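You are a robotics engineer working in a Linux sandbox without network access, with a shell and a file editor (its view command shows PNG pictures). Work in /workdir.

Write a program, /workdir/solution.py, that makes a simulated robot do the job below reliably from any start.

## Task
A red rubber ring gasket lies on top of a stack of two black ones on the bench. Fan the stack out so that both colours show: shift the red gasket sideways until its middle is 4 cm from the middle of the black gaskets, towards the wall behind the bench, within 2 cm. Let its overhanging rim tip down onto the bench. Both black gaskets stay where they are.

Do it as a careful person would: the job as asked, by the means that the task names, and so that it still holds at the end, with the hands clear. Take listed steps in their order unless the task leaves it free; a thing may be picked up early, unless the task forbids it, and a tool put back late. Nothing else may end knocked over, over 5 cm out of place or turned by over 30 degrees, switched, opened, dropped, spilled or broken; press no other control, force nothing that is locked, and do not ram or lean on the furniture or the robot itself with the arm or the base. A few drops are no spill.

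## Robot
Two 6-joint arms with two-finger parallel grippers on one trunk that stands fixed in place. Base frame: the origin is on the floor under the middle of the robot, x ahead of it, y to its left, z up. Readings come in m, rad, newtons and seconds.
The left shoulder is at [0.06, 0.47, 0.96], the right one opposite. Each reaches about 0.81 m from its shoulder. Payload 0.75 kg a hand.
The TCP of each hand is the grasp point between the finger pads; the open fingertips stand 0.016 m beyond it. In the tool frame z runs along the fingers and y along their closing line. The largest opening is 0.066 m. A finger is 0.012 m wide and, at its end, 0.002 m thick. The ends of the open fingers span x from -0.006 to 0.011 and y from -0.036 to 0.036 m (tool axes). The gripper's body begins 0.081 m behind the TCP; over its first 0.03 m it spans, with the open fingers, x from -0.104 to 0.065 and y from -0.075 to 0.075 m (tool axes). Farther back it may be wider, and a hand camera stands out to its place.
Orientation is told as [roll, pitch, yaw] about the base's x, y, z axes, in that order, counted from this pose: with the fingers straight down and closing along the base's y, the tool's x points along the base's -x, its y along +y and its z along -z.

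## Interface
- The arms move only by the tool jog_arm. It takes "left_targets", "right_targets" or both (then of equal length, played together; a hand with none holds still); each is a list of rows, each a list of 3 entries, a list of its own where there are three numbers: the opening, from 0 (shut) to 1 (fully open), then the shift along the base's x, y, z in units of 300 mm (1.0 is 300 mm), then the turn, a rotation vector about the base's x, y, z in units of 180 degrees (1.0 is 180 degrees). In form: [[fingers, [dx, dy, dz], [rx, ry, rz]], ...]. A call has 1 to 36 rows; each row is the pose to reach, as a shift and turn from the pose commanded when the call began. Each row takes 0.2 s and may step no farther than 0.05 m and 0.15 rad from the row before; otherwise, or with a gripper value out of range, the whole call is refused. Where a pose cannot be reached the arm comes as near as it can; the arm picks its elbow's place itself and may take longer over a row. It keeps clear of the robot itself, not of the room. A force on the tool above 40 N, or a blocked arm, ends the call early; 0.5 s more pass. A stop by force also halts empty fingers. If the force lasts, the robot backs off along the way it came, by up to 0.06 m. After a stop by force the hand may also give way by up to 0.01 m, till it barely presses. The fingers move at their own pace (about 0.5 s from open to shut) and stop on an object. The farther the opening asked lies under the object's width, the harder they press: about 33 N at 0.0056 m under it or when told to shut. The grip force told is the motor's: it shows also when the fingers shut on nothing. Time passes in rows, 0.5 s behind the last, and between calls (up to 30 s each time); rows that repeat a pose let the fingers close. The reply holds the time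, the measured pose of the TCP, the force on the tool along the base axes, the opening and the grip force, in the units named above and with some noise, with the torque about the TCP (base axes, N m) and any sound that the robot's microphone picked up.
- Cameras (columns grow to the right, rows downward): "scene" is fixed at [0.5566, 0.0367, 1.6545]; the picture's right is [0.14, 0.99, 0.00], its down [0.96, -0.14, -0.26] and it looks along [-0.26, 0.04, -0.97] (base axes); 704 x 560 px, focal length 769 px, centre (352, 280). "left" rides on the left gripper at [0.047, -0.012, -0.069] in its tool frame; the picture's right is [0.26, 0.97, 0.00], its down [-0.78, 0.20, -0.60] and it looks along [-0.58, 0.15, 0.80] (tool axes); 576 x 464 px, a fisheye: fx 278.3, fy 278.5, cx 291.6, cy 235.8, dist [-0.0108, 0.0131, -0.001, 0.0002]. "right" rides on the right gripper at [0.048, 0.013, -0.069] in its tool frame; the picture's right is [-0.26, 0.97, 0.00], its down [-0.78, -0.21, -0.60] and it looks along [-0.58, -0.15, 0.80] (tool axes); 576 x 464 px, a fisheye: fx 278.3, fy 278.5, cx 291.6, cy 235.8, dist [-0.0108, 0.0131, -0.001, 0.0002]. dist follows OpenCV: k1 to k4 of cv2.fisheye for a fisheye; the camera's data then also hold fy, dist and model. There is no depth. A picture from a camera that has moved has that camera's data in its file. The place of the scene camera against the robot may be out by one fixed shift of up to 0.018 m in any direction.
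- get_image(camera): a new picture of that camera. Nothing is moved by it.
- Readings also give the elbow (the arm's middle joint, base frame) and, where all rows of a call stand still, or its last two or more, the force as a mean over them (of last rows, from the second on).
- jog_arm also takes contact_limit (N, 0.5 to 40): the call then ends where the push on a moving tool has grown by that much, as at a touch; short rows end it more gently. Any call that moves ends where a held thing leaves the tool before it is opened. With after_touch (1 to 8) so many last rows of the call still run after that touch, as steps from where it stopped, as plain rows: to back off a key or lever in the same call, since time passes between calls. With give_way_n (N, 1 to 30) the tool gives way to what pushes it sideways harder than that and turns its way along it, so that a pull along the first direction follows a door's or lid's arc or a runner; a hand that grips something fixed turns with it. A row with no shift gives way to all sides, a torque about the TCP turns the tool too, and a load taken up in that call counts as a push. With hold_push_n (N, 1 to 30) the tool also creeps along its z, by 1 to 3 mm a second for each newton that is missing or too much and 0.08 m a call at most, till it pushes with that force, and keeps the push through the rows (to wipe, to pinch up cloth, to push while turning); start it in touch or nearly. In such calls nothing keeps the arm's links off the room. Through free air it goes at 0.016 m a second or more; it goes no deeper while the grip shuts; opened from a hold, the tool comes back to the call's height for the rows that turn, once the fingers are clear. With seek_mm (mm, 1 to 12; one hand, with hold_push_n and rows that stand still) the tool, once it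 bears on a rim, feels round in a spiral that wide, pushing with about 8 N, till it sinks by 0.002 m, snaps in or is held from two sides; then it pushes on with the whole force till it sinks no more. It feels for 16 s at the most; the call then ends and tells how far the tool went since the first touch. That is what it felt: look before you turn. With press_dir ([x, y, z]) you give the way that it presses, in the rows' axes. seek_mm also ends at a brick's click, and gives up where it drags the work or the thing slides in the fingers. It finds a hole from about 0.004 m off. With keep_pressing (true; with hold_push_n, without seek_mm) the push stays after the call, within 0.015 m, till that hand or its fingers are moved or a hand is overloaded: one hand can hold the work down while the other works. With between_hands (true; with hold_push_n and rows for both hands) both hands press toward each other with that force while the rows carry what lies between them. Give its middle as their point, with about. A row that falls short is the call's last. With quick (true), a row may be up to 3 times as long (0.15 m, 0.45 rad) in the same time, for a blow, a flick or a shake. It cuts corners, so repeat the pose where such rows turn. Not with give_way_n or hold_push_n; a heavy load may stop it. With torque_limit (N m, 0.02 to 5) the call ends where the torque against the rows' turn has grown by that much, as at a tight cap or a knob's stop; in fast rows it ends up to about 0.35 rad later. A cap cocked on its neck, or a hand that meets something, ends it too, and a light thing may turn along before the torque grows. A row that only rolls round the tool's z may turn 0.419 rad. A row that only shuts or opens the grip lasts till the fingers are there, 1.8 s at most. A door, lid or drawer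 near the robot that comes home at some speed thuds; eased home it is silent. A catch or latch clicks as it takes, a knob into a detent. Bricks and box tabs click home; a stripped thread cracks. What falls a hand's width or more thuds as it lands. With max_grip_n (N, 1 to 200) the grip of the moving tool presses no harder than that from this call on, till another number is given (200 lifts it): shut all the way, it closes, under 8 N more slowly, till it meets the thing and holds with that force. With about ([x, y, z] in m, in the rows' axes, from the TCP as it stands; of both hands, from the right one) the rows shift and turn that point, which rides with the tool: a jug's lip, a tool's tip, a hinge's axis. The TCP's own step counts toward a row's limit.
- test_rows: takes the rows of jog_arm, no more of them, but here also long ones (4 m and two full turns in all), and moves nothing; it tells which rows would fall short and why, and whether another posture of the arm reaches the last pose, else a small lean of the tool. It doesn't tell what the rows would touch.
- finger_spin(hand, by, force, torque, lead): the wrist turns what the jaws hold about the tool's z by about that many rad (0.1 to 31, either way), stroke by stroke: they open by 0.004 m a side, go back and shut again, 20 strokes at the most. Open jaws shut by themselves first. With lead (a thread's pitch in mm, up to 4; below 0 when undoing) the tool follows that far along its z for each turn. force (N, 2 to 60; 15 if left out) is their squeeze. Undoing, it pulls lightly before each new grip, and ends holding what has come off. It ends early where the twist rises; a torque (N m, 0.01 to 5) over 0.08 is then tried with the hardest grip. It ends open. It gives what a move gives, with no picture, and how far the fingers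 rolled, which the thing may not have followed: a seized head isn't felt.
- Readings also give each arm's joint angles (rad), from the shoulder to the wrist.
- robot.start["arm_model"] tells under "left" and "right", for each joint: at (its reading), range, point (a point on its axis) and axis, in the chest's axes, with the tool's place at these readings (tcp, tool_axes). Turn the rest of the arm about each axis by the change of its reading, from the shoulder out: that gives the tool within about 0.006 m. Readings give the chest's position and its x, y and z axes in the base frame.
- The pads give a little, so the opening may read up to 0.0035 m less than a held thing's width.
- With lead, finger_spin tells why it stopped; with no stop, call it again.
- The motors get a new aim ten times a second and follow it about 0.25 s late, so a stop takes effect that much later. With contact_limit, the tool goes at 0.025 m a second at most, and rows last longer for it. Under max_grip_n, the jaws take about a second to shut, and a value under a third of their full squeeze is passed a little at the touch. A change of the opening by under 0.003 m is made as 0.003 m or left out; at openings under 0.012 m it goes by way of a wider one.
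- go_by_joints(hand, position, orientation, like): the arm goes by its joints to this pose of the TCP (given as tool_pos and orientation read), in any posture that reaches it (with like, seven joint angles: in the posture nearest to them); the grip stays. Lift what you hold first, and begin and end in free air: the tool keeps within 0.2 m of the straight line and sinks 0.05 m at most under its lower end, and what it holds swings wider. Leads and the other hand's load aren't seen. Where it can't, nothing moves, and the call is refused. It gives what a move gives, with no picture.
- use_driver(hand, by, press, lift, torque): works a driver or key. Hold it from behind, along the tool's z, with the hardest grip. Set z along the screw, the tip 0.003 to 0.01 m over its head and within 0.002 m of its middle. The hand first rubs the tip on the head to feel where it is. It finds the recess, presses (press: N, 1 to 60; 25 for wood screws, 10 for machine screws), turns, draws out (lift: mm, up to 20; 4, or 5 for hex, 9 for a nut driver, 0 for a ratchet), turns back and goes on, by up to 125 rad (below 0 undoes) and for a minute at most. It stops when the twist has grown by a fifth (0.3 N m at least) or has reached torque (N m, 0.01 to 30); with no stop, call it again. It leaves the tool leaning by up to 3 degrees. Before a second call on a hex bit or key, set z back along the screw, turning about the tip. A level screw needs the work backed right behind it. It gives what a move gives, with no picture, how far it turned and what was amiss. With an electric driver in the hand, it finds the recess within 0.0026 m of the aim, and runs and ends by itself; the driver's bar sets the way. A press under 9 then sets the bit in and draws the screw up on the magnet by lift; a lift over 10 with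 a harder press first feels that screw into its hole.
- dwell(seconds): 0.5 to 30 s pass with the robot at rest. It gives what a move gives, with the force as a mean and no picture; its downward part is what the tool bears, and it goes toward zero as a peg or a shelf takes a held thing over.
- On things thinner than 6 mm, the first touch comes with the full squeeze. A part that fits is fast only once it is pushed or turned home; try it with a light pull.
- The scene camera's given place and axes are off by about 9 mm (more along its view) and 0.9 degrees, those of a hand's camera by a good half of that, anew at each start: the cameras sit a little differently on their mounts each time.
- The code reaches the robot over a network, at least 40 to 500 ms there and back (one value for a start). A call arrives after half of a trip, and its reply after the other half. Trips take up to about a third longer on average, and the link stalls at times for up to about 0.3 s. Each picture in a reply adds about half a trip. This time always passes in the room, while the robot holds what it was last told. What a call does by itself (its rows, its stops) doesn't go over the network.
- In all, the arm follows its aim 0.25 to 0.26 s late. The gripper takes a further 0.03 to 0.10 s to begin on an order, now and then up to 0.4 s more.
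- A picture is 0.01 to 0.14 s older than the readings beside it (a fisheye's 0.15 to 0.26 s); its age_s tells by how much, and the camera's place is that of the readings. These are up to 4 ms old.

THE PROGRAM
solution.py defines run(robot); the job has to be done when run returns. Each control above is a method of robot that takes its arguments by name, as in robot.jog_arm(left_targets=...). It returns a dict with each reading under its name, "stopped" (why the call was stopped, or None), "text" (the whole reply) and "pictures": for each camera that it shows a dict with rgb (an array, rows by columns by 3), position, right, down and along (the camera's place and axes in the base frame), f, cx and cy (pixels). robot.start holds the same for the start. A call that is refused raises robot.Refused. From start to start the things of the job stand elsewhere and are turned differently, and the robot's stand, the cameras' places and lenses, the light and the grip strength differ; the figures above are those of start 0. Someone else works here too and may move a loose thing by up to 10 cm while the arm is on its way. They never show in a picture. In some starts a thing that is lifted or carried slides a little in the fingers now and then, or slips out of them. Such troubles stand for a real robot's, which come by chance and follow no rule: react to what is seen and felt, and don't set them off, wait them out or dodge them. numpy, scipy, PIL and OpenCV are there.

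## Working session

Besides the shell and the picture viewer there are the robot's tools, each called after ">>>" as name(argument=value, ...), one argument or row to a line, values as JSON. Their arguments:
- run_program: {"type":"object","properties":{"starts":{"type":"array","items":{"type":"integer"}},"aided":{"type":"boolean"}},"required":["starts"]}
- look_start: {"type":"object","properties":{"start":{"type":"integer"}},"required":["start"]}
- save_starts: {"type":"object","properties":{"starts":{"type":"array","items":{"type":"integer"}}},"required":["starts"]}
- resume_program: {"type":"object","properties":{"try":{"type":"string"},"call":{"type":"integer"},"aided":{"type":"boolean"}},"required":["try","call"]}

Start 0 reads:
time: 0.0
left_tool_pos: [0.293, 0.1997, 1.1197]
left_orientation: [0.008, 0.007, 0.0]
left_force: [-0.2, -0.5, 0.0]
left_moment: [0.03, -0.03, 0.01]
left_gripper_width: 0.0661
left_grasp_force: 0.1
left_joint angles: [0.86, 0.019, 0.0, 1.347, 0.0, 1.787, 0.859]
left_elbow: [0.1028, 0.4201, 1.259]
right_tool_pos: [0.2871, -0.0402, 1.0536]
right_orientation: [-0.013, 0.007, 0.002]
right_force: [0.1, 0.7, 0.1]
right_moment: [0.05, -0.04, -0.04]
right_gripper_width: 0.0661
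right_grasp_force: 0.0
right_joint angles: [1.086, 0.494, 0.0, 0.885, 0.0, 1.778, 1.084]
right_elbow: [0.1512, -0.2979, 1.1959]
chest position: [-0.0, 0.0003, 0.9598]
chest axes: [[1.0, 0.0004, 0.0], [-0.0004, 1.0, 0.0], [0.0, 0.0, 1.0]]
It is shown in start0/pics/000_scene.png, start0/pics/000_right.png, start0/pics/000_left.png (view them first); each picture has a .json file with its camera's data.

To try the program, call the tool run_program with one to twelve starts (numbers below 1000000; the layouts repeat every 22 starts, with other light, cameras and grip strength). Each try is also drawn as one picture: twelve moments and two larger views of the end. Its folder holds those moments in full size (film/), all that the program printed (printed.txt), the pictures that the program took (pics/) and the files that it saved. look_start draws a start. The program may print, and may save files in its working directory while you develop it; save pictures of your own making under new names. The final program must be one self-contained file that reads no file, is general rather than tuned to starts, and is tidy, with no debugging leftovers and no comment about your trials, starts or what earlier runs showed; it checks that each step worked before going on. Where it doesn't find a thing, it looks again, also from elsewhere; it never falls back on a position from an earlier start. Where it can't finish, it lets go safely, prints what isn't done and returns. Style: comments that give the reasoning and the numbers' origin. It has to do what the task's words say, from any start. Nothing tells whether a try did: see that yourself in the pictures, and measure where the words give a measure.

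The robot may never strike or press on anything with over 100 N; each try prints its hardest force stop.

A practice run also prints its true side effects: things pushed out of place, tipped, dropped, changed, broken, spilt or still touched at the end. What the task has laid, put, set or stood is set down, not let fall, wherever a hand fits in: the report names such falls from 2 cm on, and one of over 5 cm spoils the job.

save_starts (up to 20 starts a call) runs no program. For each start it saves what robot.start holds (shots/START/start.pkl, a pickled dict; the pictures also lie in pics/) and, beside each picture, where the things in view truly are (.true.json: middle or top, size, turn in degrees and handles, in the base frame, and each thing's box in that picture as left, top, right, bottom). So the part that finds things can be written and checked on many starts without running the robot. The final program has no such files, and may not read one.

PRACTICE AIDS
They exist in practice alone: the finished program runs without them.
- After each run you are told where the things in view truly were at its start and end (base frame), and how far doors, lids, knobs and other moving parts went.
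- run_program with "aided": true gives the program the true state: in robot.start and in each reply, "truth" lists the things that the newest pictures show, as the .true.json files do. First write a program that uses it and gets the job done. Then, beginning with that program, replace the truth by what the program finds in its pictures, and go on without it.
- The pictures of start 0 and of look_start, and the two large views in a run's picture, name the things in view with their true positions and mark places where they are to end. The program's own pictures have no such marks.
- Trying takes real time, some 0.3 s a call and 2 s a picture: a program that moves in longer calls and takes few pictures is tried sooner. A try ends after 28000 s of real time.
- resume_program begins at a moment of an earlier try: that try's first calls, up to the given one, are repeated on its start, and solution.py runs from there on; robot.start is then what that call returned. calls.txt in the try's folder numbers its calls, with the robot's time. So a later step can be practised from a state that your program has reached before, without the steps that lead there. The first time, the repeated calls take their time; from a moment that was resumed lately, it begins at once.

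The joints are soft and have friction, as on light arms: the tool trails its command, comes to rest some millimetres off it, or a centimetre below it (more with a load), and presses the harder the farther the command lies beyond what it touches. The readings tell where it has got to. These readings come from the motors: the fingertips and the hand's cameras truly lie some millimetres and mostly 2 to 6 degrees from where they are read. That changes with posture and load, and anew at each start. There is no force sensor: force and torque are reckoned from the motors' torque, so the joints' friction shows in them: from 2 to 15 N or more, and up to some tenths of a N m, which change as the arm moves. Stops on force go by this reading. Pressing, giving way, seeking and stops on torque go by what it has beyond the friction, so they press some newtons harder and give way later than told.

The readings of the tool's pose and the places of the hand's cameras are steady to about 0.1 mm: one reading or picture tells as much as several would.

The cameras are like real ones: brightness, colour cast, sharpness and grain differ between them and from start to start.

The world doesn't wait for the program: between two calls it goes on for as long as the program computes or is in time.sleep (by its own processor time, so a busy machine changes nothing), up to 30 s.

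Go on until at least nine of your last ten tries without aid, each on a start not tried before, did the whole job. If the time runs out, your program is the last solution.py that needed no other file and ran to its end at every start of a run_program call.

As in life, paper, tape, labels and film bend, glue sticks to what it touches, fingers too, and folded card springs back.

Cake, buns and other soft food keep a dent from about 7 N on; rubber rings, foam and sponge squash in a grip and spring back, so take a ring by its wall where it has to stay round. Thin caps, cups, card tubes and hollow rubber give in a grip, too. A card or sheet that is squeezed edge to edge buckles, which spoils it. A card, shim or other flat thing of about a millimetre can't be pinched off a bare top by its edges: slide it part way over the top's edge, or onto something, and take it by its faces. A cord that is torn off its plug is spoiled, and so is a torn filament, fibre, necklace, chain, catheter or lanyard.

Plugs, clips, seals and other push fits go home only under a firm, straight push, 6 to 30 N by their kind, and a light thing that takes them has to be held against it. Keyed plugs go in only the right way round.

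```bash
cd /workdir; ls -laR . | head -50; cat start0/pics/*.json; nproc; python3 -c "import cv2,numpy,scipy;print(cv2.__version__,numpy.__version__,scipy.__version__)"
```

```text
.:
total 16
drwxr-xr-x  4 agent agent 4096 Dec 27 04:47 .
drwxr-xr-x 22 root  root  4096 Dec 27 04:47 ..
drwxr-xr-x  2 agent agent 4096 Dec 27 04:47 pics
drwxr-xr-x  3 agent agent 4096 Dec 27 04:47 start0

./pics:
total 8
drwxr-xr-x 2 agent agent 4096 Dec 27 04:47 .
drwxr-xr-x 4 agent agent 4096 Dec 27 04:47 ..

./start0:
total 12
drwxr-xr-x 3 agent agent 4096 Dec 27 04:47 .
drwxr-xr-x 4 agent agent 4096 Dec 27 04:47 ..
drwxr-xr-x 2 agent agent 4096 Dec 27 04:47 pics

./start0/pics:
total 1284
drwxr-xr-x 2 agent agent   4096 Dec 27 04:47 .
drwxr-xr-x 3 agent agent   4096 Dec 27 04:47 ..
-rw-r--r-- 1 agent agent    273 Jan  1  1970 000_left.json
-rw-r--r-- 1 agent agent 392447 Jan  1  1970 000_left.png
-rw-r--r-- 1 agent agent    275 Jan  1  1970 000_right.json
-rw-r--r-- 1 agent agent 404808 Jan  1  1970 000_right.png
-rw-r--r-- 1 agent agent    196 Jan  1  1970 000_scene.json
-rw-r--r-- 1 agent agent 492076 Jan  1  1970 000_scene.png
{"position": [0.2463, 0.1863, 1.1884], "right": [-0.256, 0.9666, 0.0107], "down": [0.7795, 0.1999, 0.5938], "along": [0.5718, 0.1605, -0.8046], "f": 278.3, "cx": 291.6, "cy": 235.8, "fy": 278.5, "dist": [-0.0108, 0.0131, -0.001, 0.0002], "model": "fisheye", "age_s": 0.223}{"position": [0.2394, -0.0262, 1.1225], "right": [0.2545, 0.967, -0.0137], "down": [0.7796, -0.1968, 0.5946], "along": [0.5723, -0.162, -0.8039], "f": 278.3, "cx": 291.6, "cy": 235.8, "fy": 278.5, "dist": [-0.0108, 0.0131, -0.001, 0.0002], "model": "fisheye", "age_s": 0.204}{"position": [0.5566, 0.0367, 1.6545], "right": [0.1416, 0.9899, 0.0], "down": [0.9555, -0.1367, -0.2613], "along": [-0.2586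, 0.037, -0.9653], "f": 769.3, "cx": 352.0, "cy": 280.0, "age_s": 0.091}2
4.12.0 2.3.5 1.16.1
```

View /workdir/start0/pics/000_scene.png

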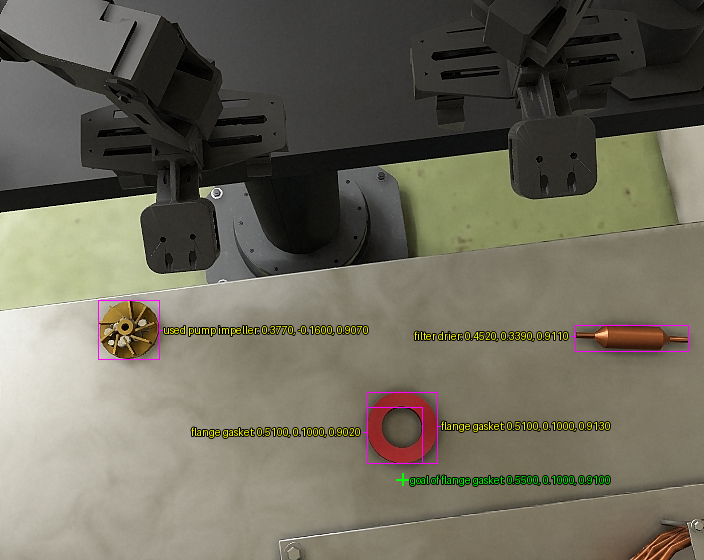

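View /workdir/start0/pics/000_right.png

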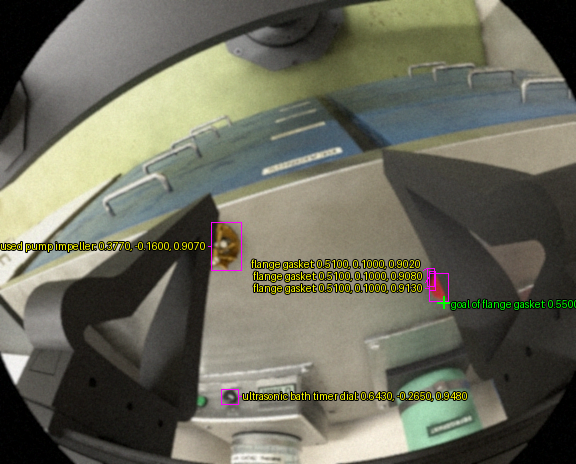

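View /workdir/start0/pics/000_left.png

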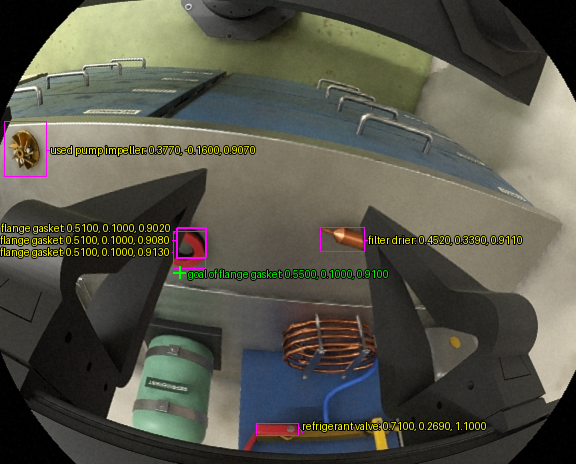

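>>> save_starts(
  starts=[0,1,2,3,4,5,6,7,8,9,10,11,12,13,14,15,16,17,18,19],
)

```text
shots/0: start.pkl, pics/000_scene.true.json, pics/000_right.true.json, pics/000_left.true.json
shots/1: start.pkl, pics/000_scene.true.json, pics/000_right.true.json, pics/000_left.true.json
shots/2: start.pkl, pics/000_scene.true.json, pics/000_right.true.json, pics/000_left.true.json
shots/3: start.pkl, pics/000_scene.true.json, pics/000_right.true.json, pics/000_left.true.json
shots/4: start.pkl, pics/000_scene.true.json, pics/000_right.true.json, pics/000_left.true.json
shots/5: start.pkl, pics/000_scene.true.json, pics/000_right.true.json, pics/000_left.true.json
shots/6: start.pkl, pics/000_scene.true.json, pics/000_right.true.json, pics/000_left.true.json
shots/7: start.pkl, pics/000_scene.true.json, pics/000_right.true.json, pics/000_left.true.json
shots/8: start.pkl, pics/000_scene.true.json, pics/000_right.true.json, pics/000_left.true.json
shots/9: start.pkl, pics/000_scene.true.json, pics/000_right.true.json, pics/000_left.true.json
shots/10: start.pkl, pics/000_scene.true.json, pics/000_right.true.json, pics/000_left.true.json
shots/11: start.pkl, pics/000_scene.true.json, pics/000_right.true.json, pics/000_left.true.json
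shots/12: start.pkl, pics/000_scene.true.json, pics/000_right.true.json, pics/000_left.true.json
shots/13: start.pkl, pics/000_scene.true.json, pics/000_right.true.json, pics/000_left.true.json
shots/14: start.pkl, pics/000_scene.true.json, pics/000_right.true.json, pics/000_left.true.json
shots/15: start.pkl, pics/000_scene.true.json, pics/000_right.true.json, pics/000_left.true.json
shots/16: start.pkl, pics/000_scene.true.json, pics/000_right.true.json, pics/000_left.true.json
shots/17: start.pkl, pics/000_scene.true.json, pics/000_right.true.json, pics/000_left.true.json
shots/18: start.pkl, pics/000_scene.true.json, pics/000_right.true.json, pics/000_left.true.json
shots/19: start.pkl, pics/000_scene.true.json, pics/000_right.true.json, pics/000_left.true.json
```

>>> look_start(
  start=1,
)

```text
time: 0.0
left_tool_pos: [0.3525, 0.2256, 1.0824]
left_orientation: [0.007, 0.009, 0.0]
left_force: [0.7, 0.5, 0.4]
left_moment: [0.01, -0.01, 0.02]
left_gripper_width: 0.0661
left_grasp_force: 0.0
left_joint angles: [0.696, 0.086, 0.0, 1.393, 0.0, 1.676, 0.695]
left_elbow: [0.125, 0.4161, 1.254]
right_tool_pos: [0.2816, -0.0678, 1.0541]
right_orientation: [-0.01, 0.005, 0.002]
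right_force: [0.0, -0.3, 0.3]
right_moment: [-0.01, 0.03, 0.03]
right_gripper_width: 0.0661
right_grasp_force: 0.1
right_joint angles: [1.066, 0.368, 0.0, 1.084, 0.0, 1.702, 1.066]
right_elbow: [0.139, -0.327, 1.218]
chest position: [-0.0002, -0.0002, 0.96]
chest axes: [[1.0, 0.0004, 0.0], [-0.0004, 1.0, 0.0], [0.0, 0.0, 1.0]]
pictures: runs/002_start1/pics/000_scene.png, runs/002_start1/pics/000_right.png, runs/002_start1/pics/000_left.png
```

```bash
cd /workdir; ls -R shots/0 runs; cat shots/0/pics/000_scene.true.json; echo; python3 -c "
import pickle
d=pickle.load(open('shots/0/start.pkl','rb'))
for k,v in d.items():
    if k=='pictures':
        for c,p in v.items(): print(c,{a:(b.shape if hasattr(b,'shape') and b.ndim>1 else b) for a,b in p.items()})
    else: print(k,v)
"
```

```text
runs:
002_start1

runs/002_start1:
pics

runs/002_start1/pics:
000_left.json
000_left.png
000_right.json
000_right.png
000_scene.json
000_scene.png

shots/0:
pics
start.pkl

shots/0/pics:
000_left.json
000_left.png
000_left.true.json
000_right.json
000_right.png
000_right.true.json
000_scene.json
000_scene.png
000_scene.true.json
{"time_s": 0.0, "things": [{"name": "flange gasket", "centre": [0.51, 0.1, 0.913], "size": [0.068, 0.065, 0.005], "yaw": 90.0, "tilt": 0, "foot_top_z": [0.91, 0.915], "box": [367, 392, 437, 463]}, {"name": "refrigeration bench", "top": [0.448, 0.04, 0.9], "size": [1.44, 0.22], "yaw": -90.0}, {"name": "used pump impeller", "centre": [0.377, -0.16, 0.907], "size": [0.06, 0.06, 0.015], "yaw": 165.0, "tilt": 0, "foot_top_z": [0.9, 0.915], "box": [98, 300, 159, 359]}, {"name": "filter drier", "centre": [0.452, 0.339, 0.911], "size": [0.11, 0.024, 0.024], "yaw": -100.0, "tilt": 22, "foot_top_z": [0.895, 0.927], "box": [575, 325, 688, 351]}, {"name": "flange gasket",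 "centre": [0.51, 0.1, 0.908], "size": [0.068, 0.065, 0.005], "yaw": 90.0, "tilt": 0, "foot_top_z": [0.905, 0.91]}, {"name": "flange gasket", "centre": [0.51, 0.1, 0.902], "size": [0.068, 0.065, 0.005], "yaw": 90.0, "tilt": 0, "foot_top_z": [0.9, 0.905], "box": [367, 407, 422, 463]}, {"name": "refrigerant valve", "centre": [0.71, 0.269, 1.1], "handles": [[0.71, 0.255, 1.1]], "moves": "turns", "axis": [-1.0, 0.0, 0.0], "pivot": [0.73, 0.29, 1.1], "now": -0.0, "shut_open": [0.0, 90.0]}, {"name": "ultrasonic bath timer dial", "centre": [0.643, -0.265, 0.948], "handles": [[0.64, -0.265, 0.948]], "moves": "turns", "axis": [1.0, 0.0, 0.0], "pivot": [0.658, -0.265, 0.948], "now": -0.0, "shut_open": [0.0, 120.0]}]}
stopped None
text time: 0.0
left_tool_pos: [0.293, 0.1997, 1.1197]
left_orientation: [0.008, 0.007, 0.0]
left_force: [-0.2, -0.5, 0.0]
left_moment: [0.03, -0.03, 0.01]
left_gripper_width: 0.0661
left_grasp_force: 0.1
left_joint angles: [0.86, 0.019, 0.0, 1.347, 0.0, 1.787, 0.859]
left_elbow: [0.1028, 0.4201, 1.259]
right_tool_pos: [0.2871, -0.0402, 1.0536]
right_orientation: [-0.013, 0.007, 0.002]
right_force: [0.1, 0.7, 0.1]
right_moment: [0.05, -0.04, -0.04]
right_gripper_width: 0.0661
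right_grasp_force: 0.0
right_joint angles: [1.086, 0.494, 0.0, 0.885, 0.0, 1.778, 1.084]
right_elbow: [0.1512, -0.2979, 1.1959]
chest position: [-0.0, 0.0003, 0.9598]
chest axes: [[1.0, 0.0004, 0.0], [-0.0004, 1.0, 0.0], [0.0, 0.0, 1.0]]
time 0.0
left_tool_pos [0.293, 0.1997, 1.1197]
left_orientation [0.008, 0.007, 0.0]
left_force [-0.2, -0.5, 0.0]
left_moment [0.03, -0.03, 0.01]
left_gripper_width 0.0661
left_grasp_force 0.1
left_joint angles [0.86, 0.019, 0.0, 1.347, 0.0, 1.787, 0.859]
left_elbow [0.1028, 0.4201, 1.259]
right_tool_pos [0.2871, -0.0402, 1.0536]
right_orientation [-0.013, 0.007, 0.002]
right_force [0.1, 0.7, 0.1]
right_moment [0.05, -0.04, -0.04]
right_gripper_width 0.0661
right_grasp_force 0.0
right_joint angles [1.086, 0.494, 0.0, 0.885, 0.0, 1.778, 1.084]
right_elbow [0.1512, -0.2979, 1.1959]
chest position [-0.0, 0.0003, 0.9598]
chest axes [[1.0, 0.0004, 0.0], [-0.0004, 1.0, 0.0], [0.0, 0.0, 1.0]]
scene {'position': array([0.5566, 0.0367, 1.6545]), 'right': array([0.1416, 0.9899, 0.    ]), 'down': array([ 0.9555, -0.1367, -0.2613]), 'along': array([-0.2586,  0.037 , -0.9653]), 'f': 769.3, 'cx': 352.0, 'cy': 280.0, 'age_s': 0.091, 'rgb': (560, 704, 3)}
right {'position': array([ 0.2394, -0.0262,  1.1225]), 'right': array([ 0.2545,  0.967 , -0.0137]), 'down': array([ 0.7796, -0.1968,  0.5946]), 'along': array([ 0.5723, -0.162 , -0.8039]), 'f': 278.3, 'cx': 291.6, 'cy': 235.8, 'fy': 278.5, 'dist': array([-0.0108,  0.0131, -0.001 ,  0.0002]), 'model': 'fisheye', 'age_s': 0.204, 'rgb': (464, 576, 3)}
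left {'position': array([0.2463, 0.1863, 1.1884]), 'right': array([-0.256 ,  0.9666,  0.0107]), 'down': array([0.7795, 0.1999, 0.5938]), 'along': array([ 0.5718,  0.1605, -0.8046]), 'f': 278.3, 'cx': 291.6, 'cy': 235.8, 'fy': 278.5, 'dist': array([-0.0108,  0.0131, -0.001 ,  0.0002]), 'model': 'fisheye', 'age_s': 0.223, 'rgb': (464, 576, 3)}
arm_model {'left': {'at': [0.8601, 0.0199, 0.0, 1.34687, -0.00052, 1.78687, 0.85818], 'range': [[-3.05433, 3.05433], [-1.81514, 1.22173], [0.0, 0.0], [0.03491, 3.10669], [-3.05433, 3.05433], [-1.8326, 2.19911], [-3.05433, 3.05433]], 'point': [[0.06, 0.47, -0.048], [0.06, 0.47, 0.0], [0.06, 0.47, 0.0], [0.1027, 0.4204, 0.2988], [0.2305, 0.2719, 0.3393], [0.2944, 0.1977, 0.3596], [0.2936, 0.1987, 0.2548]], 'axis': [[0.0, 0.0, -1.0], [0.7579, 0.6524, 0.0], [0.0, 0.0, 0.0], [0.7579, 0.6524, 0.0], [-0.6389, 0.7422, -0.2027], [0.7578, 0.6525, 0.0005], [0.0074, -0.0093, 0.9999]], 'slides': [False, False, False, False, False, False, False], 'tcp': [0.293, 0.1996, 0.1598], 'tool_axes': [[-1.0, 0.0009, 0.0066], [0.001, 1.0, 0.0093], [-0.0066, 0.0093, -0.9999]]}, 'right': {'at': [1.08472, 0.4934, 0.0, 0.88488, 0.00052, 1.77814, 1.08315], 'range': [[-3.05433, 3.05433], [-1.81514, 1.22173], [0.0, 0.0], [0.03491, 3.10669], [-3.05433, 3.05433], [-1.8326, 2.19911], [-3.05433, 3.05433]], 'point': [[0.06, -0.47, -0.0481], [0.06, -0.47, 0.0], [0.06, -0.47, 0.0], [0.1509, -0.298, 0.236], [0.2426, -0.1244, 0.2743], [0.2884, -0.0376, 0.2934], [0.2877, -0.039, 0.1887]], 'axis': [[0.0, 0.0, 1.0], [-0.8842, 0.4671, 0.0], [0.0, 0.0, 0.0], [-0.8842, 0.4671, 0.0], [0.4585, 0.8679, 0.1913], [-0.8842, 0.467, 0.0005], [-0.0074, -0.0129, -0.9999]], 'slides': [False, False, False, False, False, False, False], 'tcp': [0.287, -0.0402, 0.0937], 'tool_axes': [[-1.0, -0.0009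, 0.0066], [-0.0009, 0.9999, -0.0129], [-0.0066, -0.0129, -0.9999]]}}
```

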